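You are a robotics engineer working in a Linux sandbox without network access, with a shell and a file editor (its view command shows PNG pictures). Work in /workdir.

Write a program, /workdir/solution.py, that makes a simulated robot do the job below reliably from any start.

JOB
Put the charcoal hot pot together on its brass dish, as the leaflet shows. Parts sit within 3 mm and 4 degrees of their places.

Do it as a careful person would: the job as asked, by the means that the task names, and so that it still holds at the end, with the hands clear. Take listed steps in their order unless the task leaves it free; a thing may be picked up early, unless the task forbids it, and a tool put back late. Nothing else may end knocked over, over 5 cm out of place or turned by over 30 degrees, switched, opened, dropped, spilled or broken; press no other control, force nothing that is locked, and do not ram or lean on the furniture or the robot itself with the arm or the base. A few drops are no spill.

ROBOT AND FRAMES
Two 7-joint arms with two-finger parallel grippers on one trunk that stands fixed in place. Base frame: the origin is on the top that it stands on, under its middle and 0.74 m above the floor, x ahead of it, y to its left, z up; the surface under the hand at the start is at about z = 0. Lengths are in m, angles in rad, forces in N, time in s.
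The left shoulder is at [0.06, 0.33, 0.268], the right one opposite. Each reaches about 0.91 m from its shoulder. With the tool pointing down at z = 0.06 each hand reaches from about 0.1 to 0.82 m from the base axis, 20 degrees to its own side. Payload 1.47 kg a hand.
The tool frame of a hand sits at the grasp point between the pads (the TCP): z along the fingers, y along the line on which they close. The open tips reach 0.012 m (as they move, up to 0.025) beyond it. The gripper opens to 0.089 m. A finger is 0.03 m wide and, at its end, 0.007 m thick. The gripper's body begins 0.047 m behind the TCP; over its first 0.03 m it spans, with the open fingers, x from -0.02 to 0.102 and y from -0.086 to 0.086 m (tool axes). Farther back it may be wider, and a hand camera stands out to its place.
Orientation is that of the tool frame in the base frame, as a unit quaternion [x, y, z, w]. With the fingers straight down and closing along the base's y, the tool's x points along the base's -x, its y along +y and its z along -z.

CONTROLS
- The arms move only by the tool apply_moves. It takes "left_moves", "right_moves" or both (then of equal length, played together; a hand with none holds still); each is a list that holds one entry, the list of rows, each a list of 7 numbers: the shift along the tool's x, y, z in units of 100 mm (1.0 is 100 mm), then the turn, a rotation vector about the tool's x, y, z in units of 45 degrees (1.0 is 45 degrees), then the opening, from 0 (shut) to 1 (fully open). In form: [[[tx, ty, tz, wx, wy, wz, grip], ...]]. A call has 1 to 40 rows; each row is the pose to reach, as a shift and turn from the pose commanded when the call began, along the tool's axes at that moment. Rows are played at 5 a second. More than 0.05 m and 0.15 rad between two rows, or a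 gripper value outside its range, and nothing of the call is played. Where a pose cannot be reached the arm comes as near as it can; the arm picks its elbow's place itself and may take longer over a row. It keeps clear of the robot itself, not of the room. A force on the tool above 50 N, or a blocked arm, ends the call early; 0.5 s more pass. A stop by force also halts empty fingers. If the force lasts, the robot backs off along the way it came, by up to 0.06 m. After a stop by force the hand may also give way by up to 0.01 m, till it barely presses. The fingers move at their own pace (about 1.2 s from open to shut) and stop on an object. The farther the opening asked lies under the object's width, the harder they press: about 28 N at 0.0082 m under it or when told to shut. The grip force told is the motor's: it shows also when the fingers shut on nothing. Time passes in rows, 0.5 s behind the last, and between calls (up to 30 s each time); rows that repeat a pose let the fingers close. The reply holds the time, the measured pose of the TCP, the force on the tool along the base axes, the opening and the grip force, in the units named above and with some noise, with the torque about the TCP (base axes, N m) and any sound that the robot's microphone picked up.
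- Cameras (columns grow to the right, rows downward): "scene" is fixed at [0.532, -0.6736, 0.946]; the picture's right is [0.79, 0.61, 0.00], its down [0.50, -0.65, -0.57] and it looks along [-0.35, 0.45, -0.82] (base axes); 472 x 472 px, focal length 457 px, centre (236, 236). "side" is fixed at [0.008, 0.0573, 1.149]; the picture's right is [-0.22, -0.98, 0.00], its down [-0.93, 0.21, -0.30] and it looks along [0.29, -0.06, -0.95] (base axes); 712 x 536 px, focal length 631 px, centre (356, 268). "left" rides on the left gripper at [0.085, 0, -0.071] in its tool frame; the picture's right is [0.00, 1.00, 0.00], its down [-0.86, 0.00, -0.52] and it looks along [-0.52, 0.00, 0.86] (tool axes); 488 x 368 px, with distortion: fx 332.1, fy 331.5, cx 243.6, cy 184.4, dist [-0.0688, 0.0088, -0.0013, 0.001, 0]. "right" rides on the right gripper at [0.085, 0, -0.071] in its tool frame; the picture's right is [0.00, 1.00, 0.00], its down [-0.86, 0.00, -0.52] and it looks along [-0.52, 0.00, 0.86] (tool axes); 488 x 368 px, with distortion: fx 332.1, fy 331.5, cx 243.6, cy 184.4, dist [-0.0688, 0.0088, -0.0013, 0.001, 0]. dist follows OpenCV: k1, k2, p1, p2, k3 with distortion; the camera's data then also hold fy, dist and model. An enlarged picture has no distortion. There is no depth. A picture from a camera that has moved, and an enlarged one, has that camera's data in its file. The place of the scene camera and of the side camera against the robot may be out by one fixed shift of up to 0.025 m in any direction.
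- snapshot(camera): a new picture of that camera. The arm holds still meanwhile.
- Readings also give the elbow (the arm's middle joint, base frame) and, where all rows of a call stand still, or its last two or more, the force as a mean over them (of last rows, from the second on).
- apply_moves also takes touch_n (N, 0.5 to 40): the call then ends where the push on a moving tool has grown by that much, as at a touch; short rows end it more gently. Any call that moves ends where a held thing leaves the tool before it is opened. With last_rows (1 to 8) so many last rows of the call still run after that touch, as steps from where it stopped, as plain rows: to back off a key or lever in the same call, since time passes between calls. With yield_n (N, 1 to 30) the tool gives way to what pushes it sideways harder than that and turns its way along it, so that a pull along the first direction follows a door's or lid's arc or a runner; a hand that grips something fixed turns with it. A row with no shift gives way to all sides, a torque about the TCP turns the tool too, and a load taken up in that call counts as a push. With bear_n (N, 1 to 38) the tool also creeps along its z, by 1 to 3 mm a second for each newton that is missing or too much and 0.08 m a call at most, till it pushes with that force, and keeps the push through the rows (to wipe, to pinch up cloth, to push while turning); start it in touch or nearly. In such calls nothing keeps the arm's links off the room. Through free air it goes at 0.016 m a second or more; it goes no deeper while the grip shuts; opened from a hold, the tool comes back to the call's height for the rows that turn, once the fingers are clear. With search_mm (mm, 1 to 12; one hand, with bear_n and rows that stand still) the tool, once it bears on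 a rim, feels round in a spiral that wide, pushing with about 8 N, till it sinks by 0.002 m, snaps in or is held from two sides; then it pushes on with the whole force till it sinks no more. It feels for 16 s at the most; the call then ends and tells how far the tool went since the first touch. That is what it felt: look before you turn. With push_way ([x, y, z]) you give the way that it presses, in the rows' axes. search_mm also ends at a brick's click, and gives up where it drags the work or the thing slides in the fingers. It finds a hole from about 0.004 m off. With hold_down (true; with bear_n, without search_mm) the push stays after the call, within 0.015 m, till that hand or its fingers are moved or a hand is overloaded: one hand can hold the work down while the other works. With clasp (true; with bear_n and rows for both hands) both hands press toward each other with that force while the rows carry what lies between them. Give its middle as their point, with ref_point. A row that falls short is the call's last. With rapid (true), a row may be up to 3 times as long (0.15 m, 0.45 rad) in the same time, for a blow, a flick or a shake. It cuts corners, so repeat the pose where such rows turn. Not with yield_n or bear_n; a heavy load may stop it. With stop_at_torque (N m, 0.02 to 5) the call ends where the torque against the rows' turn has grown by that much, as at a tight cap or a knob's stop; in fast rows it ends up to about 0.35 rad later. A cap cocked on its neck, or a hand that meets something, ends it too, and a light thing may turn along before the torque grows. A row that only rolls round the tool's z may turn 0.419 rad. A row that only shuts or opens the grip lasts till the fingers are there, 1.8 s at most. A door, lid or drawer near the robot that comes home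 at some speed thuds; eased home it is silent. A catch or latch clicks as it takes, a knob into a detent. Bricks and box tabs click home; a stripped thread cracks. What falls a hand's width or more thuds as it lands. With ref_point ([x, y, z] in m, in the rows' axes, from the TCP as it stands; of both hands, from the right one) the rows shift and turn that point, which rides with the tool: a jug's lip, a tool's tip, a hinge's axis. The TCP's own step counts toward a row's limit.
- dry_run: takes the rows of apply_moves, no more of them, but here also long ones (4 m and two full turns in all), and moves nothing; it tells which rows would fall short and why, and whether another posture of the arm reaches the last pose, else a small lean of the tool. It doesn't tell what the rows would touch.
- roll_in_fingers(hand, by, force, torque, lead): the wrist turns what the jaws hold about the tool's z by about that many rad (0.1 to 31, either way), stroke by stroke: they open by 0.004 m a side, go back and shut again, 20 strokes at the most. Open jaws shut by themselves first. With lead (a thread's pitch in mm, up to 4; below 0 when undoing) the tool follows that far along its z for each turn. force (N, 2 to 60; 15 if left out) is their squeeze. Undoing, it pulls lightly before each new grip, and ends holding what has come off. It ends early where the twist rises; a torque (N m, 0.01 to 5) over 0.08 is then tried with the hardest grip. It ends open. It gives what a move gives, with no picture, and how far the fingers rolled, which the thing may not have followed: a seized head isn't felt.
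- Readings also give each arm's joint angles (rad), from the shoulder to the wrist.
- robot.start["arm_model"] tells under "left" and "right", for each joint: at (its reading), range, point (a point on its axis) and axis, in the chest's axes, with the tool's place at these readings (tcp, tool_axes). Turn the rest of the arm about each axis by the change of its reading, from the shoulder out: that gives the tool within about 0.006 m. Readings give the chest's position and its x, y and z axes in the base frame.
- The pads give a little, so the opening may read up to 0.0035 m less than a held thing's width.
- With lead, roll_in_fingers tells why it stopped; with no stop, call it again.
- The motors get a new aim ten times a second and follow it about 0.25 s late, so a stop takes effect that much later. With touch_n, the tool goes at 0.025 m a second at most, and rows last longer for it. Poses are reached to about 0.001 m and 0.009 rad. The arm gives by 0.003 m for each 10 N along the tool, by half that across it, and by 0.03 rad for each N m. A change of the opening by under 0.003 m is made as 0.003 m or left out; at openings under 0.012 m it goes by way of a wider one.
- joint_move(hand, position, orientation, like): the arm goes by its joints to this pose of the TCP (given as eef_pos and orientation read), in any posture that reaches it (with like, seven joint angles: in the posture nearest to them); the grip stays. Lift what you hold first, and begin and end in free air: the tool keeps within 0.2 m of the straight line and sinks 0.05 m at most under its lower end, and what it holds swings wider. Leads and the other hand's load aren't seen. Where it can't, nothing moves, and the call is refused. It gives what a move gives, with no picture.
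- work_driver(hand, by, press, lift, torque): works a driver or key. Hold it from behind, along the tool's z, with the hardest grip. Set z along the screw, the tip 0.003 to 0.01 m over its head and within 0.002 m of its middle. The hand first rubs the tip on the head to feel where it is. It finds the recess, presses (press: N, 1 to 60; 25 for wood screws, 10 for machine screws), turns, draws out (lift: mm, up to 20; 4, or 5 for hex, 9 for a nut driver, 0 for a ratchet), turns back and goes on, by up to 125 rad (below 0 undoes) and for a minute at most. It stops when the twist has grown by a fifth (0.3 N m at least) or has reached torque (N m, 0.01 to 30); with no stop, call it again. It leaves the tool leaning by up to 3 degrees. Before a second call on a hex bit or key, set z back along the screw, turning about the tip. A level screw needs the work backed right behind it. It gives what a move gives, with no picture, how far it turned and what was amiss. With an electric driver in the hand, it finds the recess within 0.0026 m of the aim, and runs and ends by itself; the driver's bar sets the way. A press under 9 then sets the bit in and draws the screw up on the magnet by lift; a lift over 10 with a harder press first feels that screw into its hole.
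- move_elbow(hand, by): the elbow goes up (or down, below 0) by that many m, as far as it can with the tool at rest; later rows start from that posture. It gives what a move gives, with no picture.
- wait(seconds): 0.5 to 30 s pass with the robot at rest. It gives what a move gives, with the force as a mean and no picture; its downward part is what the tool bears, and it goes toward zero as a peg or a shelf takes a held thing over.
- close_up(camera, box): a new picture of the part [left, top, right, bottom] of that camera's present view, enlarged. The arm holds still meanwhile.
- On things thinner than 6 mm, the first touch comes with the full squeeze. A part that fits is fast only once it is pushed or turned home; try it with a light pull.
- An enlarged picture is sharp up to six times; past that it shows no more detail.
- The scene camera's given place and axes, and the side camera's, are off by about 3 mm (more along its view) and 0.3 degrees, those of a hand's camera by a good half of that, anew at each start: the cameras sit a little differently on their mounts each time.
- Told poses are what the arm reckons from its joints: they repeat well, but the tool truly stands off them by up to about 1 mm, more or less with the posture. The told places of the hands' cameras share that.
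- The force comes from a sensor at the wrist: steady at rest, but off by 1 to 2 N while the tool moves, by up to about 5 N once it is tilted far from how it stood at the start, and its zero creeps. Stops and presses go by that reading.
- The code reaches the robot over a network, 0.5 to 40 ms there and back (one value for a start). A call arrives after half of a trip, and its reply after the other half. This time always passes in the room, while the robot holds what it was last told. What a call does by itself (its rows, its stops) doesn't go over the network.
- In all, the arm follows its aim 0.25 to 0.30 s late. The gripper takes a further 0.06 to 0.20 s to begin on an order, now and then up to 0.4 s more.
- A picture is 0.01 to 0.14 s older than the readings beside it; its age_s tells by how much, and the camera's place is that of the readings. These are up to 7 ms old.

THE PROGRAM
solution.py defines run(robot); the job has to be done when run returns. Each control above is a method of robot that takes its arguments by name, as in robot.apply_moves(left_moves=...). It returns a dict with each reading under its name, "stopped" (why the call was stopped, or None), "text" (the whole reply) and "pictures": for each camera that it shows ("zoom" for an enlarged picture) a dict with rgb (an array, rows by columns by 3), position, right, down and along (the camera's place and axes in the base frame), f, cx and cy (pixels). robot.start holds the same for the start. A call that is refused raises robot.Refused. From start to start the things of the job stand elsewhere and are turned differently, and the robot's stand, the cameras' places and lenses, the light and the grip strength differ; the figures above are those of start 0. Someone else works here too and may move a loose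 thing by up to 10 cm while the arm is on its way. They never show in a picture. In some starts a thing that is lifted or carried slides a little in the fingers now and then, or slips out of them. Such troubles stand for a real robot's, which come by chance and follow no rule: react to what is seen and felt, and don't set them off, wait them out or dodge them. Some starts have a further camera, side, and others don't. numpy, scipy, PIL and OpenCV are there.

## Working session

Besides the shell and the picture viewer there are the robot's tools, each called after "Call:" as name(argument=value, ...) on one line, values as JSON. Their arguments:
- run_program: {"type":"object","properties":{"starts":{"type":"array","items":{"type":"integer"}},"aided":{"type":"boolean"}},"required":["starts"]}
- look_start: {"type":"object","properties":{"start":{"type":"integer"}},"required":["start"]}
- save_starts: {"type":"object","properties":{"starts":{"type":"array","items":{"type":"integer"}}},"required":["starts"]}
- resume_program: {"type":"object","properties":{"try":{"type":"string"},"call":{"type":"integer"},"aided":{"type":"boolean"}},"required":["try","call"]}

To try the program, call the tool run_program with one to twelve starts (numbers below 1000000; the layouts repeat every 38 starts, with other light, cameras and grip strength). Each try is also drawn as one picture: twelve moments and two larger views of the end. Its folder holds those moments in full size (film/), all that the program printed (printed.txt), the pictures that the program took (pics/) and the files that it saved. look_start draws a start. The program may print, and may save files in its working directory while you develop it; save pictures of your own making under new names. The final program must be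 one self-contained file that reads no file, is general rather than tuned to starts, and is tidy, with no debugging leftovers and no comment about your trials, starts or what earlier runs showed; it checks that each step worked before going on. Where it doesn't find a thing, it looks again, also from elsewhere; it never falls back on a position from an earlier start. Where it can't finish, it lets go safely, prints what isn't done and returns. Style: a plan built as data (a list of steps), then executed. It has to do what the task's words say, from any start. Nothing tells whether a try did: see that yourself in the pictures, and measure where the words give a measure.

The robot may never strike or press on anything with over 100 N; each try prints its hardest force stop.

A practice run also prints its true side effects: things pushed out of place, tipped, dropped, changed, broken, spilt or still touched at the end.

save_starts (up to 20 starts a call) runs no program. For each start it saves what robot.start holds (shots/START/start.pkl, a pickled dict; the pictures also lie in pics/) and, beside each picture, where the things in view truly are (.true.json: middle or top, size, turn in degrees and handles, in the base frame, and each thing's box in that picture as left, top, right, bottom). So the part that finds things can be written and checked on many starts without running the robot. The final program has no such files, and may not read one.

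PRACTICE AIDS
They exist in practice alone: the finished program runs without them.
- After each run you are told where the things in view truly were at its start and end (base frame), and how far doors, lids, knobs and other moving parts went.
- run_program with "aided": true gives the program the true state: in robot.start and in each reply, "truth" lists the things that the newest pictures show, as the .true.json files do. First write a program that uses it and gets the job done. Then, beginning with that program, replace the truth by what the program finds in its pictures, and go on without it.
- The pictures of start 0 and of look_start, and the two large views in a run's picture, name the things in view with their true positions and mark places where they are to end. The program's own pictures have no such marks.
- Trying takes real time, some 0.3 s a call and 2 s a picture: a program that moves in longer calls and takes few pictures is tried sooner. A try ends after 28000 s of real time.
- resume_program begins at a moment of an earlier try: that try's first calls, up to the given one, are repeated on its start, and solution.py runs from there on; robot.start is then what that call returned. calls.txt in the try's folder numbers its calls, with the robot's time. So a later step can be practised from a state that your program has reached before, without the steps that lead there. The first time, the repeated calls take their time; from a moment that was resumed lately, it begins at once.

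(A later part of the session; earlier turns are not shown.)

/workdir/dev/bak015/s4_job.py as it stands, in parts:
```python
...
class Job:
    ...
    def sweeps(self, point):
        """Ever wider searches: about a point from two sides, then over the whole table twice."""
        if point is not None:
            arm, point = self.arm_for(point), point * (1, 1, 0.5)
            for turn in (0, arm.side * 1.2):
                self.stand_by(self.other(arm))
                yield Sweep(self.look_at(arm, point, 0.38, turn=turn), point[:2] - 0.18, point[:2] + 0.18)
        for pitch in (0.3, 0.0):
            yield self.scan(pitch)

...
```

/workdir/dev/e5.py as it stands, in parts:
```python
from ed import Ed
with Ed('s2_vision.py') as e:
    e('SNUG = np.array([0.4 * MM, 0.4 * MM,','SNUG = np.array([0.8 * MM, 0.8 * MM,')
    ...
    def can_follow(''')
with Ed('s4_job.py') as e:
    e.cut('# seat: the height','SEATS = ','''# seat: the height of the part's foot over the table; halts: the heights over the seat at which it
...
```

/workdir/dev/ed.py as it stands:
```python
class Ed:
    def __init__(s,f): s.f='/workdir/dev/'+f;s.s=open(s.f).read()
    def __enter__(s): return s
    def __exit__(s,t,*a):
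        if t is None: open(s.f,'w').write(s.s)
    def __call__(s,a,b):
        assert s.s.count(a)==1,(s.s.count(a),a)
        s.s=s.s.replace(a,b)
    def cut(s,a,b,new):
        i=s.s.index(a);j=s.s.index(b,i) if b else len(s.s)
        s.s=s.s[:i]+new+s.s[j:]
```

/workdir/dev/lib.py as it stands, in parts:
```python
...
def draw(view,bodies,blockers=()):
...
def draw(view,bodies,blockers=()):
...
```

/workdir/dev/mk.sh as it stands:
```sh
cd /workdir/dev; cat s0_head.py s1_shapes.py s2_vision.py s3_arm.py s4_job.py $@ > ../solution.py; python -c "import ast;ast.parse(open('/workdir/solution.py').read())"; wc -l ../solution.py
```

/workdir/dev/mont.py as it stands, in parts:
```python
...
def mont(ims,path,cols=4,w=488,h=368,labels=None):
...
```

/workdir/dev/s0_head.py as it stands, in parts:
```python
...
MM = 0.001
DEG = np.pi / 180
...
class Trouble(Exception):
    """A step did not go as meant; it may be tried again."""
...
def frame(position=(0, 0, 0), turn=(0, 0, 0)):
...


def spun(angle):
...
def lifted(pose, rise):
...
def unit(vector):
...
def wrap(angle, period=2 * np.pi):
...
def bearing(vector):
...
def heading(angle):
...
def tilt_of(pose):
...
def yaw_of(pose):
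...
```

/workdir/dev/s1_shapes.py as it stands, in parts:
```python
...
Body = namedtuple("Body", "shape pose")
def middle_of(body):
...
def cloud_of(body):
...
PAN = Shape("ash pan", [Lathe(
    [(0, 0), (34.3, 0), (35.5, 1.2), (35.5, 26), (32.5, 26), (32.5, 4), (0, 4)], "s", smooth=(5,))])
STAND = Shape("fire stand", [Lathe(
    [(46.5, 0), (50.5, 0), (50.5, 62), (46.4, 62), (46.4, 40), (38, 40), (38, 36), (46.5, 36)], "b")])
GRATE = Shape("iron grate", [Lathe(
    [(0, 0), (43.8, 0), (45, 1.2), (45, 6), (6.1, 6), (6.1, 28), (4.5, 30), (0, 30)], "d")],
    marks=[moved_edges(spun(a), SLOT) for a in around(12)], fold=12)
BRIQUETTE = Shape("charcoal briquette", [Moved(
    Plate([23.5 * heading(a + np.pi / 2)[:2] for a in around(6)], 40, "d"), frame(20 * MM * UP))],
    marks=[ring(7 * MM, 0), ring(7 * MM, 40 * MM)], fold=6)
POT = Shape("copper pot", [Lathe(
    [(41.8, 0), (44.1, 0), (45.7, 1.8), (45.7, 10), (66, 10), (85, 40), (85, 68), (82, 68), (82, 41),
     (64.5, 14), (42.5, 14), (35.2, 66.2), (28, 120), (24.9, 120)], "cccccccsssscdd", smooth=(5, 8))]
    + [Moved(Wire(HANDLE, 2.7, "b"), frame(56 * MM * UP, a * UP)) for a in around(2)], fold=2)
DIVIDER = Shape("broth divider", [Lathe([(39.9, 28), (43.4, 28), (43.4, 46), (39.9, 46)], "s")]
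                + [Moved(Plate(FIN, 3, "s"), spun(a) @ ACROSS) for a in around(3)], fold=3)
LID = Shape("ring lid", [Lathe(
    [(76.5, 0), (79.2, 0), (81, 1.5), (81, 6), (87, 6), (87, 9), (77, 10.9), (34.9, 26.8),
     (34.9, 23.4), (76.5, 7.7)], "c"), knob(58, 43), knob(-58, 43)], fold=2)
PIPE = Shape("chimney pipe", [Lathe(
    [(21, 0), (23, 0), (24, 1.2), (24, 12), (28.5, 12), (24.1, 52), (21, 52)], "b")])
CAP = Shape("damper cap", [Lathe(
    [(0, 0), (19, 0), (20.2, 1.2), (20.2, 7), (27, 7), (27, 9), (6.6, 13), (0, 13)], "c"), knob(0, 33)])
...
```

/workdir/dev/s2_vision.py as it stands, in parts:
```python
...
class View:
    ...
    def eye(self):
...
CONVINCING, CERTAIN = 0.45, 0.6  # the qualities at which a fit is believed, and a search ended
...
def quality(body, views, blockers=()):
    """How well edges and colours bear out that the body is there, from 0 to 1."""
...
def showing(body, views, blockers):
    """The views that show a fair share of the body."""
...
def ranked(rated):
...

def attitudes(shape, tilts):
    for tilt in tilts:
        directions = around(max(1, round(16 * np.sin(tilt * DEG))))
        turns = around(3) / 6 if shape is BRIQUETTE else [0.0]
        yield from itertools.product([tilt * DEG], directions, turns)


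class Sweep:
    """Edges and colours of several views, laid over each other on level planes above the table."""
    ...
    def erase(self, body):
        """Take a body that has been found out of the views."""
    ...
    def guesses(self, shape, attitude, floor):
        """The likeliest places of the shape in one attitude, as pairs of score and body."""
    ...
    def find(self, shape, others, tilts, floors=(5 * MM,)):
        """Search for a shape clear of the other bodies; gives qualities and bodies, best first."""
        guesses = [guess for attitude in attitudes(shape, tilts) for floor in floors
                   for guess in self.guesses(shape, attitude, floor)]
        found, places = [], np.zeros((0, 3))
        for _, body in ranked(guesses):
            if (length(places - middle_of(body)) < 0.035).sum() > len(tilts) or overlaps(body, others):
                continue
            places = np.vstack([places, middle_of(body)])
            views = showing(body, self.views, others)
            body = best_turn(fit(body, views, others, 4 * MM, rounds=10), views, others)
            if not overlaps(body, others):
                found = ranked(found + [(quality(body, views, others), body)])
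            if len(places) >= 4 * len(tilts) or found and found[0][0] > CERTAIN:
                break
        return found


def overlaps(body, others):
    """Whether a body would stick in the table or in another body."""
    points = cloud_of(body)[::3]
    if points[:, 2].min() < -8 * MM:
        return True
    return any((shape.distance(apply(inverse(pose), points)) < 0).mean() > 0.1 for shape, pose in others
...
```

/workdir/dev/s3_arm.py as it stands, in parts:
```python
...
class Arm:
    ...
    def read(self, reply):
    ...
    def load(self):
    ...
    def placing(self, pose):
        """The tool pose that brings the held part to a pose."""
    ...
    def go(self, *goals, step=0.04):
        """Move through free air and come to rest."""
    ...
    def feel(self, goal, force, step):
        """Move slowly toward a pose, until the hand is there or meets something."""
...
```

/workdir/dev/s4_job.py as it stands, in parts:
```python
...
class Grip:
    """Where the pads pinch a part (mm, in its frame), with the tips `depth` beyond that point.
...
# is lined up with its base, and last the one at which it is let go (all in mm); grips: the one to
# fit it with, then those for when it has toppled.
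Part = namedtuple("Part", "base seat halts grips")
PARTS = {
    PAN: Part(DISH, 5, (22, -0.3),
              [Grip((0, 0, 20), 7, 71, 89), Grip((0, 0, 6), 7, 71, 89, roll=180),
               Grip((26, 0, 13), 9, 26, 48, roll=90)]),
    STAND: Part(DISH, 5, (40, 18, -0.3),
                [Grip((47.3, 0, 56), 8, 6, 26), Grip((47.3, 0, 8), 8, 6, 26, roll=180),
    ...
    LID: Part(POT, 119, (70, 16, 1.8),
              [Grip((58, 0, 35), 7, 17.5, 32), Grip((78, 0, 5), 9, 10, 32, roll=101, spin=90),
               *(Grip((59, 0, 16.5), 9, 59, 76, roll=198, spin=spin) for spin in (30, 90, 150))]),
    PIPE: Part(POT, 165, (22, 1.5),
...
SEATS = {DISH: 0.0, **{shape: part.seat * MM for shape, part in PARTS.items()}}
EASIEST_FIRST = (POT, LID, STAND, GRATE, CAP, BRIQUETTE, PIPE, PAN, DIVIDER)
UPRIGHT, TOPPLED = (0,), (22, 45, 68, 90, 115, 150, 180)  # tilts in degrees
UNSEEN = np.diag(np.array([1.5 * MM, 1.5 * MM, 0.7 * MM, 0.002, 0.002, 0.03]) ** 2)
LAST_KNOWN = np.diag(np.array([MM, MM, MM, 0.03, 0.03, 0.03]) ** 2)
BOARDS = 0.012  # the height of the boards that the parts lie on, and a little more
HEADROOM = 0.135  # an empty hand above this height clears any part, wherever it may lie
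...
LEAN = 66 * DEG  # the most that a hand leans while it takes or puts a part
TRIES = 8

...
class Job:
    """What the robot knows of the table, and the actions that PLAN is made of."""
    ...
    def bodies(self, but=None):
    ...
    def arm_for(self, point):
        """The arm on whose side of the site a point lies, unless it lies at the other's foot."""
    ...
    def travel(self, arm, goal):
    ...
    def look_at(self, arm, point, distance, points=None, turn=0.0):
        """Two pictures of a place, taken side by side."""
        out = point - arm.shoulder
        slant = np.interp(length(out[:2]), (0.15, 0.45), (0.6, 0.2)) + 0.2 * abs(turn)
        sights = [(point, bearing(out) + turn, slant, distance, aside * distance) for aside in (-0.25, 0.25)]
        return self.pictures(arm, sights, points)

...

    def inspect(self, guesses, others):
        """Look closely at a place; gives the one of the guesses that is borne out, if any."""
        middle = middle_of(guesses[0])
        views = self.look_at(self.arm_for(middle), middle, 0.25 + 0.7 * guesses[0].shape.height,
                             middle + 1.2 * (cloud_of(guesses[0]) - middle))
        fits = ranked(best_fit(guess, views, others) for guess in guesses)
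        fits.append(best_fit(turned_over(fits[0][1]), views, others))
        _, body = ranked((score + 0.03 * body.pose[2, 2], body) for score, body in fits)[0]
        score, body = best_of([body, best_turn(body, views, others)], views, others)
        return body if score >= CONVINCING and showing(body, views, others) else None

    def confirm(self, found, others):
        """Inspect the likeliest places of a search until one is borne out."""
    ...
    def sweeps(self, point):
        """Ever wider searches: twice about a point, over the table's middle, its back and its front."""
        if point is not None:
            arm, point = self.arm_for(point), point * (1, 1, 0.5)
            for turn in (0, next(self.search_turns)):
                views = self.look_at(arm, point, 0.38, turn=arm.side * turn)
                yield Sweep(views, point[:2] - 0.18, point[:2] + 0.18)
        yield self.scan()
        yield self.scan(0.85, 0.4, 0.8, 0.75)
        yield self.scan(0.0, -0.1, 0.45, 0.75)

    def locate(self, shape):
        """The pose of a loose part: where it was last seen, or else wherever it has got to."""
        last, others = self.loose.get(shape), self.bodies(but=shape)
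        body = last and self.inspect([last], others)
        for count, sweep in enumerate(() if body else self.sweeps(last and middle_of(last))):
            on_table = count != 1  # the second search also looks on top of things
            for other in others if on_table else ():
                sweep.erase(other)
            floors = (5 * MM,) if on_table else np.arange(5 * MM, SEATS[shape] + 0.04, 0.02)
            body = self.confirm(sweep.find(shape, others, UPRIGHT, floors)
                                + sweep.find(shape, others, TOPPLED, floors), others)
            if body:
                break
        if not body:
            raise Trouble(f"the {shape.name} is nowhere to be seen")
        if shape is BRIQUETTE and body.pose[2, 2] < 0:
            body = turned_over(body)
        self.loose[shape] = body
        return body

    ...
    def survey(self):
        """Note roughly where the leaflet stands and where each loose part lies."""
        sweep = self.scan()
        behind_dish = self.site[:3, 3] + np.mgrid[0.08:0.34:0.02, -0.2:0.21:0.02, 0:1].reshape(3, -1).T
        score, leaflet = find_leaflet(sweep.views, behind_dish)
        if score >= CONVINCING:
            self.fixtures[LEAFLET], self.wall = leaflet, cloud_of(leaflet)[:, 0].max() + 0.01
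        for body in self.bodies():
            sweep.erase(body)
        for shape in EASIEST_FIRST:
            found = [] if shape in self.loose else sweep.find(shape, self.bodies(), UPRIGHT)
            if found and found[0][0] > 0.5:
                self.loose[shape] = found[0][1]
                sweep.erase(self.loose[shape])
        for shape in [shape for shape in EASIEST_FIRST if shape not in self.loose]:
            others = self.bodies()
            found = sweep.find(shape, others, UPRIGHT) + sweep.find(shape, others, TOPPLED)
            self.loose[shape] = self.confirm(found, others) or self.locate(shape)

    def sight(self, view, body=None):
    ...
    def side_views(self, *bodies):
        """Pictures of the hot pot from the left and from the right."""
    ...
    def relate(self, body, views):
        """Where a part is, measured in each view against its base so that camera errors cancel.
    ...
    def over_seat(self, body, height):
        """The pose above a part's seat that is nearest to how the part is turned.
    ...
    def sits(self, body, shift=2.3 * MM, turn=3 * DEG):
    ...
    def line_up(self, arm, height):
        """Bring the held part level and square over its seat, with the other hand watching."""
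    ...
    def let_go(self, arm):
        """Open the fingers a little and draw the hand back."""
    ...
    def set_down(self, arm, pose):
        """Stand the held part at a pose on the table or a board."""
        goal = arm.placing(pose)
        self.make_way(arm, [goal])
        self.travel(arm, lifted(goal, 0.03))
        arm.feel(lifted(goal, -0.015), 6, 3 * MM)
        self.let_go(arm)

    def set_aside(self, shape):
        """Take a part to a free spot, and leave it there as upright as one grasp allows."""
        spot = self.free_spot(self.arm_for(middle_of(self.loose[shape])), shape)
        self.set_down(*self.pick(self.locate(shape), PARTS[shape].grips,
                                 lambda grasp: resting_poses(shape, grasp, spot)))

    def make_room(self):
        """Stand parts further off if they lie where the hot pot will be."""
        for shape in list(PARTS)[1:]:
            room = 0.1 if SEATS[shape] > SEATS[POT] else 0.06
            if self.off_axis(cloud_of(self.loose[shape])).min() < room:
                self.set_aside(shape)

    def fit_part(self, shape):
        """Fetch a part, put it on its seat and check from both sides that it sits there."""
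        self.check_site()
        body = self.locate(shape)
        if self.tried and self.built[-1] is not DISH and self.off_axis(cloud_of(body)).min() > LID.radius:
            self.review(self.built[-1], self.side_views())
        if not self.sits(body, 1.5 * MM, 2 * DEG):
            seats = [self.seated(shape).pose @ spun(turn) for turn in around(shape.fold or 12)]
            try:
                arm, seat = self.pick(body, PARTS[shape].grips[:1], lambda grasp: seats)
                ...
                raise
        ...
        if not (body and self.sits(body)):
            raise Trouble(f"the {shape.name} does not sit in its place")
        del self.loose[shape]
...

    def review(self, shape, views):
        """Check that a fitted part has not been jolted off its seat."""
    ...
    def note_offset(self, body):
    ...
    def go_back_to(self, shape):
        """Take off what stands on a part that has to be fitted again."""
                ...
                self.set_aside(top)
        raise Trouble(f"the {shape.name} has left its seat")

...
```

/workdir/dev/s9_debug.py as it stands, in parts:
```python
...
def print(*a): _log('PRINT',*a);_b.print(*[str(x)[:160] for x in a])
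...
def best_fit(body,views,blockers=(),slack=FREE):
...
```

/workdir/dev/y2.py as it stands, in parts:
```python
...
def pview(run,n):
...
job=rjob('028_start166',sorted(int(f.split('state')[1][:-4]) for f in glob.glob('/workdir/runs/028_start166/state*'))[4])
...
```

View /workdir/dev/m.png

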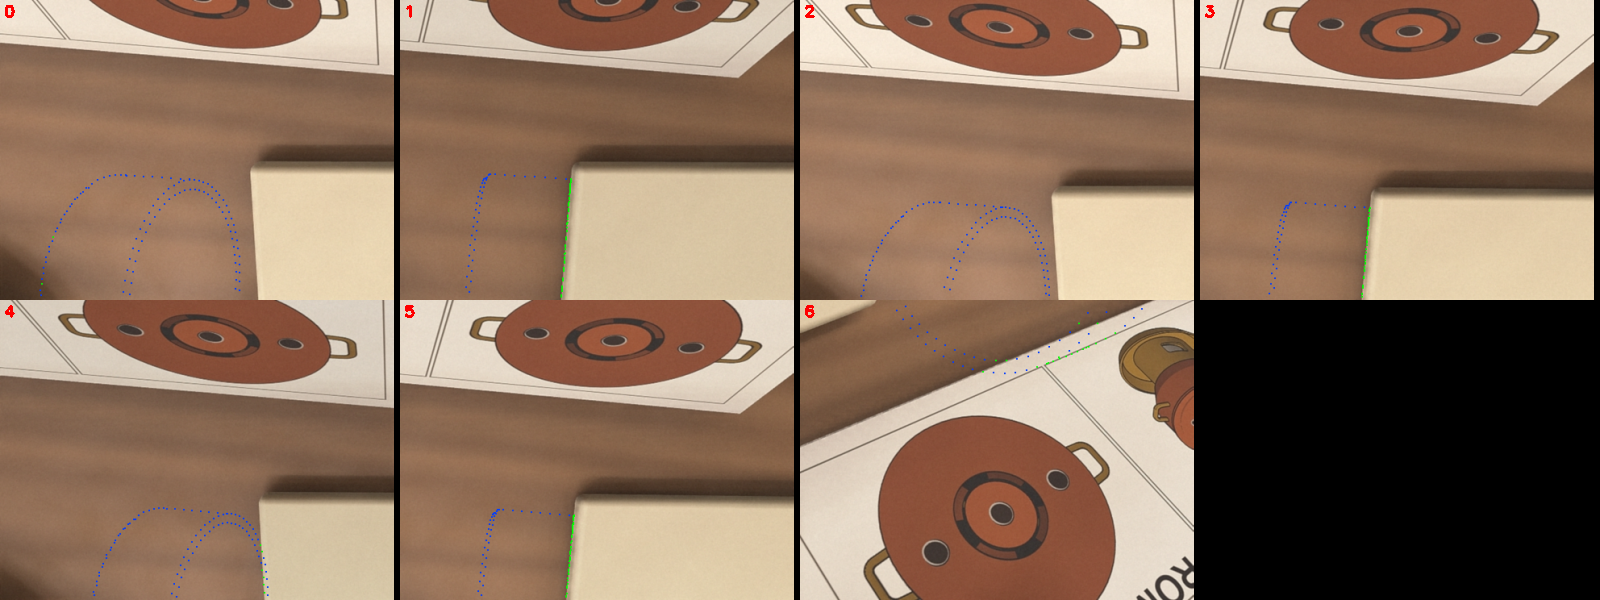

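```bash
cd /workdir/dev; cat > y3.py <<'EOF'
exec(open('y2.py').read().split("R='027")[0])
R='027_start166';others=job.bodies(but=PAN);ims=[]
def tri(W):
    A=np.zeros((3,3));b=np.zeros(3)
    for w in W:
        d=unit(w.camera[:3,:3]@np.r_[(w.size/2-w.centre)/w.focal,1]);M=np.eye(3)-np.outer(d,d);A+=M;b+=M@w.eye
    return np.linalg.solve(A,b)
for ns in ((218,221),(242,245),(290,293),(427,430)):
    W=[pview(R,n) for n in ns];p=tri(W)
    q,b=ranked(best_fit(Body(PAN,frame(p,(0,t*DEG,0))@frame(-PAN.middle)),W,others) for t in (60,75,90,-90,-105,-120))[0]
    print(ns,p,q,middle_of(b),tilt_of(b.pose)/DEG,[quality(b,[w],others) for w in W],overlaps(b,others),cloud_of(b)[:,2].min());ims+=[draw(w,[b],others) for w in W]
mont(ims,'m.png',cols=4,w=400,h=300)
EOF
python y3.py; cd ../runs; python - <<'EOF'
import glob,re,collections,numpy as np
Q=collections.defaultdict(list)
for f in glob.glob('02[2468]*/log.txt'):
    L=open(f).read().split('\n')
    for i,l in enumerate(L):
        if ' located ' in l:
            j=i-1;qs=[];v=None
            while 'fit#' in L[j]:
                vv=re.search(r"\[.*?\]",L[j]).group(0)
                if v and vv!=v: break
                v=vv;qs.append(float(re.search(r' q (\S+)',L[j]).group(1)));j-=1
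            t=float(re.search(r'tilt (\S+)',l).group(1))
            if qs: Q[(l.split('located ')[1].split(' [')[0],t>30)].append(max(qs))
for k in sorted(Q): print(k,len(Q[k]),np.percentile(Q[k],[0,10,50,100]).round(2))
EOF
```

```text
[<lib.Shape object at 0x7f4e5a55fcb0>, <lib.Shape object at 0x7f4e59d38f50>] 8
(218, 221) [ 0.5367076  -0.30556845  0.05333542] 0.5161723385603183 [ 0.54252961 -0.30188843  0.04796197] 96.19752730716661 [np.float64(0.37343944317039), np.float64(0.6259122717167961)] False 0.011266059224799313
(242, 245) [ 0.53937155 -0.30326907  0.05565736] 0.49735367661249724 [ 0.54258711 -0.3038317   0.04802192] 96.56682381343566 [np.float64(0.3512875695125599), np.float64(0.6115167492952027)] False 0.011268184443756657
(290, 293) [ 0.53948734 -0.30079086  0.05417415] 0.5108566327168025 [ 0.54287372 -0.29594993  0.04811158] 96.86435127081184 [np.float64(0.35269786032132205), np.float64(0.6368301859223754)] False 0.011312351451716302
(427, 430) [ 0.53990074 -0.30439991  0.05752244] 0.5090815813438256 [ 0.54267512 -0.30056449  0.04805165] 96.67203547526577 [np.float64(0.3541542971453734), np.float64(0.6313089548897911)] False 0.011281722471724792
('ash pan', False) 50 [0.55 0.65 0.72 0.85]
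('broth divider', False) 44 [0.58 0.63 0.72 0.8 ]
('broth divider', True) 8 [0.5  0.54 0.6  0.65]
('charcoal briquette', False) 42 [0.59 0.73 0.81 0.86]
('charcoal briquette', True) 1 [0.77 0.77 0.77 0.77]
('chimney pipe', False) 43 [0.58 0.66 0.75 0.86]
('chimney pipe', True) 18 [0.48 0.52 0.58 0.74]
('copper pot', False) 44 [0.66 0.72 0.8  0.86]
('copper pot', True) 3 [0.67 0.68 0.71 0.82]
('damper cap', False) 38 [0.45 0.63 0.76 0.83]
('damper cap', True) 2 [0.78 0.78 0.78 0.78]
('fire stand', False) 47 [0.53 0.65 0.72 0.82]
('fire stand', True) 1 [0.56 0.56 0.56 0.56]
('iron grate', False) 46 [0.54 0.69 0.82 0.86]
('ring lid', False) 49 [0.59 0.62 0.68 0.8 ]
('ring lid', True) 18 [0.57 0.64 0.7  0.72]
```

```bash
cd /workdir/dev; python - <<'EOF'
from ed import Ed
with Ed('s4_job.py') as e:
    e("""              [Grip((58, 0, 35), 7, 17.5, 32), Grip((78, 0, 5), 9, 10, 32, roll=101, spin=90),
""","""              [Grip((58, 0, 35), 7, 17.5, 32), Grip((58, 0, 35), 7, 17.5, 24),
               Grip((78, 0, 5), 9, 10, 32, roll=101, spin=90),
""")
    e("# fit it with, then those for when it has toppled.","# fit it with, then those for when it is hemmed in or has toppled.")
    e("TRIES = 8","TRIES = 10")
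    e('''    def inspect(self, guesses, others):
        """Look closely at a place; gives the one of the guesses that is borne out, if any."""
        middle = middle_of(guesses[0])
        views = self.look_at(self.arm_for(middle), middle, 0.25 + 0.7 * guesses[0].shape.height,
                             middle + 1.2 * (cloud_of(guesses[0]) - middle))
''','''    def look_closely(self, body, turn=0.0):
        middle = middle_of(body)
        return self.look_at(self.arm_for(middle), middle, 0.25 + 0.7 * body.shape.height,
                            middle + 1.2 * (cloud_of(body) - middle), turn)

    def inspect(self, guesses, others):
        """Look closely at a place, in doubt from two sides; gives the guess that is borne out, if any."""
        views = self.look_closely(guesses[0])
''')
    e('''        return body if score >= CONVINCING and showing(body, views, others) else None
''','''        if CONVINCING <= score < CERTAIN:
            further = showing(body, self.look_closely(body, next(self.search_turns)), others)
            if further:
                score = (score + best_fit(body, further, others)[0]) / 2
        return body if score >= CONVINCING and showing(body, views, others) else None
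''')
    e("sights = [(point, bearing(out) + turn, slant, distance, aside * distance) for aside in (-0.25, 0.25)]",
      "azimuth = bearing(out) + arm.side * turn\n        sights = [(point, azimuth, slant, distance, aside * distance) for aside in (-0.25, 0.25)]")
    e('''                views = self.look_at(arm, point, 0.38, turn=arm.side * turn)
                yield Sweep(views, point[:2] - 0.18, point[:2] + 0.18)
''','''                yield Sweep(self.look_at(arm, point, 0.38, turn=turn), point[:2] - 0.18, point[:2] + 0.18)
''')
    e('''        for count, sweep in enumerate(() if body else self.sweeps(last and middle_of(last))):
            on_table = count != 1  # the second search also looks on top of things
            for other in others if on_table else ():
                sweep.erase(other)
            floors = (5 * MM,) if on_table else np.arange(5 * MM, SEATS[shape] + 0.04, 0.02)
            body = self.confirm(sweep.find(shape, others, UPRIGHT, floors)
                                + sweep.find(shape, others, TOPPLED, floors), others)
''','''        for sweep in () if body else self.sweeps(last and middle_of(last)):
            on_things = sweep.search(shape, others, np.arange(5 * MM, SEATS[shape] + 0.04, 0.02))
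            for other in others:
                sweep.erase(other)
            body = self.confirm(on_things + sweep.search(shape, others), others)
''')
    e('''            found = sweep.find(shape, others, UPRIGHT) + sweep.find(shape, others, TOPPLED)
            self.loose[shape] = self.confirm(found, others) or self.locate(shape)
''','''            self.loose[shape] = self.confirm(sweep.search(shape, others), others) or self.locate(shape)
''')
    e('''UPRIGHT, TOPPLED = (0,), (22, 45, 68, 90, 115, 150, 180)  # tilts in degrees
''','')
    e('''        """Fetch a part, put it on its seat and check from both sides that it sits there."""''','''        """Fetch a part and put it on its seat."""''')
    e('''            self.let_go(arm)
        views = self.side_views(self.loose[shape])
        body = self.relate(self.loose[shape], views)
        if not (body and self.sits(body)):
            raise Trouble(f"the {shape.name} does not sit in its place")
        del self.loose[shape]
        self.built.append(shape)
        self.note_offset(body)
        self.tried.clear()
        if LID in self.built[:-1]:
            self.review(LID, views)
        if abs(wrap(yaw_of(self.site) - self.window, np.pi)) > 3.5 * DEG:
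            self.go_back_to(POT)
''','''            self.let_go(arm)
        self.check_fit(shape)
        self.tried.clear()

    def check_fit(self, shape):
        """Check from both sides that a part sits in its place, and the lid and pot under it in theirs."""
        views = self.side_views(self.loose[shape])
        body = self.relate(self.loose[shape], views)
        if not body:
            raise Trouble(f"the {shape.name} does not show on its seat")
        in_place = self.sits(body)
        del self.loose[shape]
        self.built.append(shape)
        self.note_offset(body)
        if LID in self.built[:-1]:
            self.review(LID, views)
        if abs(wrap(yaw_of(self.site) - self.window, np.pi)) > 3.5 * DEG:
            self.go_back_to(POT)
        if not in_place:
            self.go_back_to(shape)
''')
    e('''has left its seat")''','''does not sit in its place")''')
with Ed('s2_vision.py') as e:
    e('''def attitudes(shape, tilts):''','''UPRIGHT, TOPPLED = (0,), (22, 45, 68, 90, 115, 150, 180)  # tilts in degrees


def attitudes(shape, tilts):''')
    e('''                break
        return found

''','''                break
        return found

    def search(self, shape, others, floors=(5 * MM,)):
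        """The likeliest places of a shape, upright or toppled."""
        return self.find(shape, others, UPRIGHT, floors) + self.find(shape, others, TOPPLED, floors)

''')
EOF
cat x_drop.py x_shift.py; cat > y4.py <<'EOF'
exec(open('y2.py').read().split("R='027")[0])
R='027_start166';others=job.bodies(but=PAN)
V=[pview(R,n) for n in (187,190)];p=np.array([.37,-.15])
for s in (PAN,PIPE):
    t=time.time();sw=Sweep(V,p-.18,p+.18);f=sw.search(s,job.bodies(but=s),np.arange(5 * MM, SEATS[s] + 0.04, 0.02));print(s.name,time.time()-t,[(round(float(q),2),(middle_of(b)*1000).round().tolist(),round(tilt_of(b.pose)/DEG)) for q,b in ranked(f)[:4]])
V=[pview(R,n) for n in (75,77,81,84,87,89)]
for s in (PAN,PIPE,CAP,DIVIDER):
    t=time.time();sw=Sweep(V,(.04,-.79),(.62,.45));f=sw.search(s,job.bodies(but=s),np.arange(5 * MM, SEATS[s] + 0.04, 0.02));print(s.name,time.time()-t,[(round(float(q),2),(middle_of(b)*1000).round().tolist(),round(tilt_of(b.pose)/DEG)) for q,b in ranked(f)[:4]])
EOF
python y4.py
```

```text
# ---- drop tests: open the fingers during the carry
_DROP=None
_ins=Job.insert
def _insert(job,arm,seat):
    global _DROP
    if _DROP is None:
        rng=np.random.default_rng(int(job.arms[0].lens['rgb'].sum())+_SEED)
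        w=np.array([2,2,.5,2.5,.5,4,2.5,1,1]);names=list(PARTS)
        _DROP={names[k]:rng.uniform(.02,.17) for k in rng.choice(9,2,False,w/w.sum())}
        _log('DROPS',{s.name:round(d,3) for s,d in _DROP.items()})
    shape=arm.held.shape
    if shape not in _DROP: return _ins(job,arm,seat)
    d=_DROP.pop(shape)
    poses=job.course(arm,arm.placing(lifted(seat,PARTS[shape].halts[0]*MM)));job.make_way(arm,poses)
    poses=arm.route(poses,.03)
    k=next(i for i,p in enumerate(poses) if job.off_axis((p@arm.held.pose)[:3,3])<d+.02)
    if k>6: arm.play(poses[:k-5]+[poses[k-6]]);poses=poses[k-6:];k=6
    if not job.still_holds(arm): raise Trouble('lost')
    rows=arm.rows(poses[:k+3])
    for r in rows[arm.name+'_moves'][0][k:]: r[6]=min(1,(arm.opening+.014)/FULL_OPENING)
    arm.read(arm.robot.apply_moves(**rows))
    raise Trouble(f"TEST DROP {shape.name} at {(arm.load().pose[:3,3]-job.site[:3,3]).round(3)}")
Job.insert=_insert
_SEED=0

# ---- belief test: the site is believed to be 6 cm from where it is
_SH=None
_ins2=Job.insert
def _insert2(job,arm,seat):
    global _SH
    if _SH is None:
        rng=np.random.default_rng(int(job.arms[0].lens['rgb'].sum())+77)
        _SH={[PAN,PAN,STAND,GRATE,BRIQUETTE,POT,DIVIDER,LID,PIPE,CAP][rng.integers(10)]:.06*heading(rng.uniform(0,6.28))}
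    if arm.held.shape in _SH:
        m=frame(_SH.pop(arm.held.shape));job.site=m@job.site;seat=m@seat;print('TEST SHIFT',arm.held.shape.name)
    return _ins2(job,arm,seat)
Job.insert=_insert2
[<lib.Shape object at 0x7fe8f3f4fe00>, <lib.Shape object at 0x7fe8f3a30f50>] 8
ash pan 1.2263431549072266 [(0.77, [350.0, -127.0, 33.0], 7), (0.67, [350.0, -127.0, 36.0], 173)]
chimney pipe 4.101701021194458 [(0.35, [468.0, -173.0, 167.0], 22), (0.34, [477.0, -171.0, 219.0], 67), (0.33, [472.0, -174.0, 219.0], 150), (0.32, [472.0, -177.0, 213.0], 2)]
ash pan 3.979642391204834 [(0.7, [163.0, 37.0, 14.0], 179), (0.62, [164.0, 37.0, 13.0], 1)]
chimney pipe 14.591671228408813 [(0.7, [447.0, 26.0, 34.0], 0), (0.53, [448.0, 29.0, 35.0], 9), (0.49, [449.0, 22.0, 37.0], 11), (0.47, [449.0, 26.0, 34.0], 176)]
damper cap 12.35707950592041 [(0.66, [343.0, -354.0, 27.0], 1), (0.66, [343.0, -354.0, 26.0], 1), (0.56, [343.0, -355.0, 26.0], 8)]
broth divider 13.23489236831665 [(0.77, [192.0, -473.0, 33.0], 6), (0.6, [189.0, -472.0, 61.0], 174), (0.37, [250.0, 191.0, 80.0], 152)]
```

```bash
cd /workdir/dev; python - <<'EOF'
from ed import Ed
with Ed('s4_job.py') as e:
    e("""        for _ in range(3):
            here = [""","""        for _ in range(4):
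            here = [""")
    e("here))[:4], others)","here))[:5], others)")
EOF
cat > x_mis.py <<'EOF'

# ---- misplacement tests: parts are let go turned or off centre; reviews fail once
_M={}
_ins3=Job.insert
def _insert3(job,arm,seat):
    if not _M:
        rng=np.random.default_rng(int(job.arms[0].lens['rgb'].sum())+5)
        _M['turn']={[GRATE,BRIQUETTE,POT,DIVIDER,LID,LID][k] for k in rng.choice(6,2,False)}
        _M['aside']={[PAN,STAND,GRATE,BRIQUETTE,POT,LID,PIPE,CAP][k] for k in rng.choice(8,2,False)}-_M['turn']
        _M['back']=[(PIPE,LID),(CAP,LID),(CAP,POT),(DIVIDER,POT),(LID,POT),None][rng.integers(6)];_M['dir']=rng.uniform(0,6.28)
    s=arm.held.shape
    if s in _M['turn']:
        _M['turn'].discard(s);print('TEST TURN',s.name);o=job.over_seat
        job.over_seat=lambda b,h:o(b,h)@spun(7*DEG)
        try: return _ins3(job,arm,seat)
        finally: del job.over_seat
    if s in _M['aside']:
        _M['aside'].discard(s);print('TEST ASIDE',s.name);h=np.array(PARTS[s].halts)*MM
        job.travel(arm,arm.placing(lifted(seat,h[0])));job.line_up(arm,h[0])
        if len(h)>2: arm.feel(arm.placing(job.over_seat(arm.load(),h[1])),4,5*MM)
        m=frame(5*MM*heading(_M['dir']));g=m@arm.placing(job.over_seat(arm.load(),0));arm.go(m@arm.pose);arm.feel(g,3,2*MM);return
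    return _ins3(job,arm,seat)
Job.insert=_insert3
_cf=Job.check_fit
def _check_fit(job,s):
    _cf(job,s)
    if _M.get('back') and _M['back'][0] is s:
        t=_M['back'][1];_M['back']=None;print('TEST BACK',s.name,t.name);job.go_back_to(t)
Job.check_fit=_check_fit
EOF
timeout 400 python t4.py 0; sh mk.sh s9_debug.py x_mis.py
```

```text
0 [ 0.39 -0.05] 13 rows 1894 arm gap 34 ['cal:strainl4'] 19
1841 ../solution.py
```

Call:
run_program(starts=[158,159,168,163,165,167], aided=true)

```text
start 158: the program ran to its end; ended at 1347 s after 705 calls; force stops 0; side effects: none; picture: runs/029_start158/film.png
truly, at the start (base frame, m): brass dish middle [0.403, -0.161, 0.01], turned -88.0 degrees; ash pan middle [0.206, 0.029, 0.023], turned -124.0 degrees; brass fire stand middle [0.187, 0.17, 0.039], turned 24.0 degrees; iron grate middle [0.274, -0.35, 0.025], turned -101.0 degrees; charcoal briquette middle [0.341, 0.039, 0.03], turned -126.0 degrees; copper hot pot middle [0.495, 0.233, 0.07], turned -29.0 degrees; broth divider middle [0.166, -0.586, 0.026], turned 114.0 degrees; copper ring lid middle [0.487, -0.588, 0.03], turned -63.0 degrees; chimney pipe middle [0.435, -0.054, 0.032], turned -5.0 degrees; damper cap middle [0.423, -0.304, 0.023], turned 100.0 degrees; white board middle [0.363, 0.14, 0.005], turned -90.0 degrees; hot pot leaflet middle [0.647, -0.14, 0.133], turned -92.0 degrees; cream board middle [0.356, -0.474, 0.005], turned -92.0 degrees
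truly, at the end (base frame, m): brass dish middle [0.403, -0.161, 0.01], turned -88.0 degrees; ash pan middle [0.403, -0.161, 0.018], turned -124.0 degrees; brass fire stand middle [0.403, -0.162, 0.036], turned 85.0 degrees; iron grate middle [0.403, -0.162, 0.06], turned -66.0 degrees; charcoal briquette middle [0.404, -0.162, 0.071], turned -96.0 degrees; copper hot pot middle [0.403, -0.161, 0.117], turned -96.0 degrees; broth divider middle [0.386, -0.158, 0.094], turned 84.0 degrees; copper ring lid middle [0.403, -0.161, 0.141], turned -96.0 degrees; chimney pipe middle [0.403, -0.161, 0.191], turned 169.0 degrees; damper cap middle [0.403, -0.161, 0.227], turned -176.0 degrees; cream board middle [0.356, -0.474, 0.005], turned -92.0 degrees; white board middle [0.363, 0.14, 0.005], turned -90.0 degrees; bamboo tray middle [0.528, 0.5, 0.011], turned -90.0 degrees
TEST ASIDE iron grate
fit the iron grate: the iron grate does not show on its seat
TEST TURN charcoal briquette
fit the charcoal briquette: the charcoal briquette does not sit in its place
TEST TURN copper pot
fit the copper pot: the copper pot does not sit in its place
TEST ASIDE damper cap
TEST BACK damper cap ring lid
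fit the damper cap: the ring lid does not sit in its place
The hot pot is put together.
robot 1347s real 1510s cpu 280s pics 198

start 159: the program ran to its end; ended at 1284 s after 652 calls; force stops 0; side effects: none; picture: runs/029_start159/film.png
truly, at the start (base frame, m): brass dish middle [0.4, -0.05, 0.01], turned 74.0 degrees; ash pan middle [0.199, 0.15, 0.022], turned 36.0 degrees; brass fire stand middle [0.222, 0.337, 0.041], turned -130.0 degrees; iron grate middle [0.273, -0.225, 0.025], turned 173.0 degrees; charcoal briquette middle [0.304, 0.108, 0.03], turned 28.0 degrees; copper hot pot middle [0.513, 0.33, 0.07], turned -150.0 degrees; broth divider middle [0.245, -0.43, 0.033], turned -169.0 degrees; copper ring lid middle [0.46, -0.481, 0.031], turned 79.0 degrees; chimney pipe middle [0.46, 0.126, 0.036], turned -176.0 degrees; damper cap middle [0.421, -0.271, 0.027], turned -86.0 degrees; hot pot leaflet middle [0.649, -0.114, 0.133], turned -90.0 degrees; white board middle [0.363, 0.24, 0.005], turned -90.0 degrees; cream board middle [0.357, -0.367, 0.005], turned -89.0 degrees
truly, at the end (base frame, m): brass dish middle [0.4, -0.05, 0.01], turned 74.0 degrees; ash pan middle [0.401, -0.049, 0.018], turned 60.0 degrees; brass fire stand middle [0.401, -0.05, 0.036], turned 77.0 degrees; iron grate middle [0.401, -0.049, 0.06], turned -163.0 degrees; charcoal briquette middle [0.401, -0.049, 0.071], turned 78.0 degrees; copper hot pot middle [0.401, -0.05, 0.117], turned -102.0 degrees; broth divider middle [0.407, -0.067, 0.094], turned -162.0 degrees; copper ring lid middle [0.401, -0.05, 0.141], turned 78.0 degrees; chimney pipe middle [0.401, -0.049, 0.191], turned -159.0 degrees; damper cap middle [0.401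, -0.049, 0.227], turned -70.0 degrees; cream board middle [0.357, -0.367, 0.005], turned -89.0 degrees; white board middle [0.363, 0.24, 0.005], turned -90.0 degrees; bamboo tray middle [0.528, 0.6, 0.011], turned -90.0 degrees
TEST TURN copper pot
fit the copper pot: the copper pot does not sit in its place
TEST BACK broth divider copper pot
fit the broth divider: the copper pot does not sit in its place
TEST TURN ring lid
fit the ring lid: the ring lid does not sit in its place
fit the ring lid: neither hand has a way to take the ring lid as it lies
TEST ASIDE chimney pipe
The hot pot is put together.
robot 1284s real 1439s cpu 267s pics 183

start 168: the program ran to its end; ended at 1822 s after 877 calls; force stops 0; side effects: none; picture: runs/029_start168/film.png
truly, at the start (base frame, m): brass dish middle [0.337, -0.084, 0.01], turned -170.0 degrees; ash pan middle [0.16, 0.167, 0.013], turned -119.0 degrees; brass fire stand middle [0.229, 0.315, 0.041], turned 50.0 degrees; iron grate middle [0.231, -0.365, 0.025], turned 80.0 degrees; charcoal briquette middle [0.34, 0.134, 0.03], turned -91.0 degrees; copper hot pot middle [0.434, 0.331, 0.07], turned -113.0 degrees; broth divider middle [0.217, -0.524, 0.029], turned -95.0 degrees; copper ring lid middle [0.511, -0.474, 0.032], turned -61.0 degrees; chimney pipe middle [0.44, 0.138, 0.036], turned -91.0 degrees; damper cap middle [0.483, -0.27, 0.027], turned 33.0 degrees; white board middle [0.357, 0.254, 0.005], turned -91.0 degrees; hot pot leaflet middle [0.637, -0.028, 0.133], turned -89.0 degrees; cream board middle [0.36, -0.41, 0.005], turned -89.0 degrees
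truly, at the end (base frame, m): brass dish middle [0.337, -0.084, 0.01], turned -170.0 degrees; ash pan middle [0.336, -0.085, 0.018], turned -119.0 degrees; brass fire stand middle [0.337, -0.085, 0.036], turned -102.0 degrees; iron grate middle [0.336, -0.086, 0.06], turned 138.0 degrees; charcoal briquette middle [0.336, -0.086, 0.071], turned -102.0 degrees; copper hot pot middle [0.338, -0.086, 0.117], turned 79.0 degrees; broth divider middle [0.332, -0.068, 0.094], turned 19.0 degrees; copper ring lid middle [0.338, -0.085, 0.141], turned 79.0 degrees; chimney pipe middle [0.338, -0.085, 0.191], turned -101.0 degrees; damper cap middle [0.338, -0.084, 0.227], turned 51.0 degrees; white board middle [0.357, 0.254, 0.005], turned -91.0 degrees; cream board middle [0.36, -0.41, 0.005], turned -89.0 degrees; bamboo tray middle [0.528, 0.6, 0.011], turned -90.0 degrees
TEST ASIDE copper pot
TEST TURN broth divider
fit the broth divider: the broth divider does not sit in its place
TEST TURN ring lid
fit the ring lid: the ring lid does not sit in its place
fit the ring lid: neither hand has a way to take the ring lid as it lies
TEST BACK chimney pipe ring lid
fit the chimney pipe: the ring lid does not sit in its place
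fit the chimney pipe: neither hand has a way to take the ring lid as it lies
fit the chimney pipe: the copper pot does not sit in its place
The hot pot is put together.
robot 1822s real 2119s cpu 452s pics 239

start 163: the program ran to its end; ended at 1395 s after 692 calls; force stops 0; side effects: none; picture: runs/029_start163/film.png
truly, at the start (base frame, m): brass dish middle [0.412, -0.164, 0.01], turned -72.0 degrees; ash pan middle [0.151, -0.005, 0.018], turned 56.0 degrees; brass fire stand middle [0.166, 0.181, 0.038], turned 41.0 degrees; iron grate middle [0.272, -0.408, 0.025], turned -12.0 degrees; charcoal briquette middle [0.335, 0.052, 0.03], turned 80.0 degrees; copper hot pot middle [0.396, 0.224, 0.07], turned 10.0 degrees; broth divider middle [0.201, -0.576, 0.031], turned -9.0 degrees; copper ring lid middle [0.461, -0.591, 0.03], turned 3.0 degrees; chimney pipe middle [0.466, 0.002, 0.036], turned -52.0 degrees; damper cap middle [0.427, -0.362, 0.027], turned 168.0 degrees; cream board middle [0.344, -0.48, 0.005], turned -89.0 degrees; hot pot leaflet middle [0.645, -0.167, 0.133], turned -90.0 degrees; white board middle [0.349, 0.141, 0.005], turned -92.0 degrees
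truly, at the end (base frame, m): brass dish middle [0.412, -0.164, 0.01], turned -72.0 degrees; ash pan middle [0.412, -0.164, 0.018], turned -6.0 degrees; brass fire stand middle [0.413, -0.165, 0.036], turned -49.0 degrees; iron grate middle [0.413, -0.165, 0.06], turned 11.0 degrees; charcoal briquette middle [0.413, -0.165, 0.071], turned 70.0 degrees; copper hot pot middle [0.413, -0.164, 0.117], turned -49.0 degrees; broth divider middle [0.427, -0.154, 0.094], turned -49.0 degrees; copper ring lid middle [0.412, -0.165, 0.141], turned -49.0 degrees; chimney pipe middle [0.413, -0.165, 0.191], turned -71.0 degrees; damper cap middle [0.412, -0.165, 0.227], turned -152.0 degrees; cream board middle [0.344, -0.48, 0.005], turned -89.0 degrees; white board middle [0.349, 0.141, 0.005], turned -92.0 degrees; bamboo tray middle [0.528, 0.5, 0.011], turned -90.0 degrees
TEST ASIDE ash pan
fit the ash pan: the ash pan does not sit in its place
TEST TURN broth divider
fit the broth divider: the broth divider does not sit in its place
TEST BACK broth divider copper pot
fit the broth divider: the copper pot does not sit in its place
TEST TURN ring lid
fit the ring lid: the ring lid does not sit in its place
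fit the ring lid: neither hand has a way to take the ring lid as it lies
The hot pot is put together.
robot 1395s real 1609s cpu 309s pics 196

start 165: the program ran to its end; ended at 1425 s after 757 calls; force stops 0; side effects: none; picture: runs/029_start165/film.png
truly, at the start (base frame, m): brass dish middle [0.4, 0.234, 0.01], turned -1.0 degrees; ash pan middle [0.182, 0.385, 0.019], turned 176.0 degrees; brass fire stand middle [0.272, 0.609, 0.041], turned -176.0 degrees; iron grate middle [0.137, 0.072, 0.015], turned 135.0 degrees; charcoal briquette middle [0.304, 0.391, 0.03], turned -155.0 degrees; copper hot pot middle [0.501, 0.6, 0.07], turned 173.0 degrees; broth divider middle [0.192, -0.14, 0.031], turned -143.0 degrees; copper ring lid middle [0.42, -0.236, 0.032], turned 67.0 degrees; chimney pipe middle [0.485, 0.412, 0.036], turned 147.0 degrees; damper cap middle [0.393, 0.056, 0.027], turned -26.0 degrees; white board middle [0.363, 0.54, 0.005], turned -90.0 degrees; cream board middle [0.347, -0.081, 0.005], turned -89.0 degrees; hot pot leaflet middle [0.638, 0.23, 0.133], turned -90.0 degrees
truly, at the end (base frame, m): brass dish middle [0.4, 0.234, 0.01], turned -1.0 degrees; ash pan middle [0.401, 0.233, 0.018], turned 175.0 degrees; brass fire stand middle [0.401, 0.233, 0.036], turned 137.0 degrees; iron grate middle [0.4, 0.233, 0.06], turned -133.0 degrees; charcoal briquette middle [0.286, 0.429, 0.03], turned -175.0 degrees; copper hot pot middle [0.501, 0.6, 0.07], turned 173.0 degrees; broth divider middle [0.192, -0.14, 0.031], turned -143.0 degrees; copper ring lid middle [0.42, -0.236, 0.032], turned 67.0 degrees; chimney pipe middle [0.485, 0.412, 0.036], turned 147.0 degrees; damper cap middle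 [0.393, 0.056, 0.027], turned -26.0 degrees; cream board middle [0.347, -0.081, 0.005], turned -89.0 degrees; white board middle [0.363, 0.54, 0.005], turned -90.0 degrees; bamboo tray middle [0.528, 0.9, 0.011], turned -90.0 degrees
TEST ASIDE ash pan
fit the ash pan: the ash pan does not sit in its place
fit the fire stand: the left hand was stopped in row 11 (left hand): the held thing left the tool; the commanded pose is now the measured one
fit the fire stand: the fingers missed the fire stand
TEST TURN iron grate
fit the iron grate: the iron grate does not sit in its place
TEST ASIDE charcoal briquette
fit the charcoal briquette: the charcoal briquette does not show on its seat
fit the charcoal briquette: the left hand was stopped in row 7 (left hand): the held thing left the tool; the commanded pose is now the measured one
fit the charcoal briquette: the fingers met something on their way to the charcoal briquette
fit the charcoal briquette: the fingers met something on their way to the charcoal briquette
fit the charcoal briquette: the fingers met something on their way to the charcoal briquette
fit the charcoal briquette: the fingers met something on their way to the charcoal briquette
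fit the charcoal briquette: the fingers met something on their way to the charcoal briquette
fit the charcoal briquette: the fingers met something on their way to the charcoal briquette
fit the charcoal briquette: the left hand was stopped in row 4 (left hand): the held thing left the tool; the commanded pose is now the measured one
fit the charcoal briquette: the fingers met something on their way to the charcoal briquette
Not done: fit the charcoal briquette; fit the copper pot; fit the broth divider; fit the ring lid; fit the chimney pipe; fit the damper cap; take the hands clear
robot 1425s real 1409s cpu 216s pics 175

start 167: the program ran to its end; ended at 894 s after 464 calls; force stops 0; side effects: none; picture: runs/029_start167/film.png
truly, at the start (base frame, m): brass dish middle [0.381, -0.075, 0.01], turned -90.0 degrees; ash pan middle [0.217, 0.115, 0.023], turned -61.0 degrees; brass fire stand middle [0.216, 0.242, 0.041], turned -88.0 degrees; iron grate middle [0.189, -0.257, 0.023], turned -31.0 degrees; charcoal briquette middle [0.392, 0.102, 0.03], turned -136.0 degrees; copper hot pot middle [0.439, 0.328, 0.07], turned 100.0 degrees; broth divider middle [0.194, -0.521, 0.026], turned 141.0 degrees; copper ring lid middle [0.412, -0.512, 0.032], turned 14.0 degrees; chimney pipe middle [0.488, 0.11, 0.036], turned 61.0 degrees; damper cap middle [0.447, -0.23, 0.027], turned -165.0 degrees; white board middle [0.36, 0.252, 0.005], turned -89.0 degrees; hot pot leaflet middle [0.638, -0.07, 0.133], turned -90.0 degrees; cream board middle [0.363, -0.38, 0.005], turned -90.0 degrees
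truly, at the end (base frame, m): brass dish middle [0.381, -0.075, 0.01], turned -90.0 degrees; ash pan middle [0.381, -0.075, 0.018], turned -61.0 degrees; brass fire stand middle [0.381, -0.075, 0.036], turned -178.0 degrees; iron grate middle [0.381, -0.075, 0.06], turned 1.0 degrees; charcoal briquette middle [0.381, -0.075, 0.071], turned -118.0 degrees; copper hot pot middle [0.381, -0.075, 0.117], turned 1.0 degrees; broth divider middle [0.396, -0.066, 0.094], turned -59.0 degrees; copper ring lid middle [0.381, -0.076, 0.141], turned -179.0 degrees; chimney pipe middle [0.381, -0.074, 0.191], turned 31.0 degrees; damper cap middle [0.381, -0.074, 0.227], turned -133.0 degrees; white board middle [0.36, 0.251, 0.005], turned -89.0 degrees; cream board middle [0.363, -0.38, 0.005], turned -90.0 degrees; bamboo tray middle [0.528, 0.6, 0.011], turned -90.0 degrees
TEST TURN iron grate
fit the iron grate: the iron grate does not sit in its place
TEST TURN charcoal briquette
fit the charcoal briquette: the charcoal briquette does not sit in its place
TEST ASIDE copper pot
The hot pot is put together.
robot 894s real 990s cpu 170s pics 134
```

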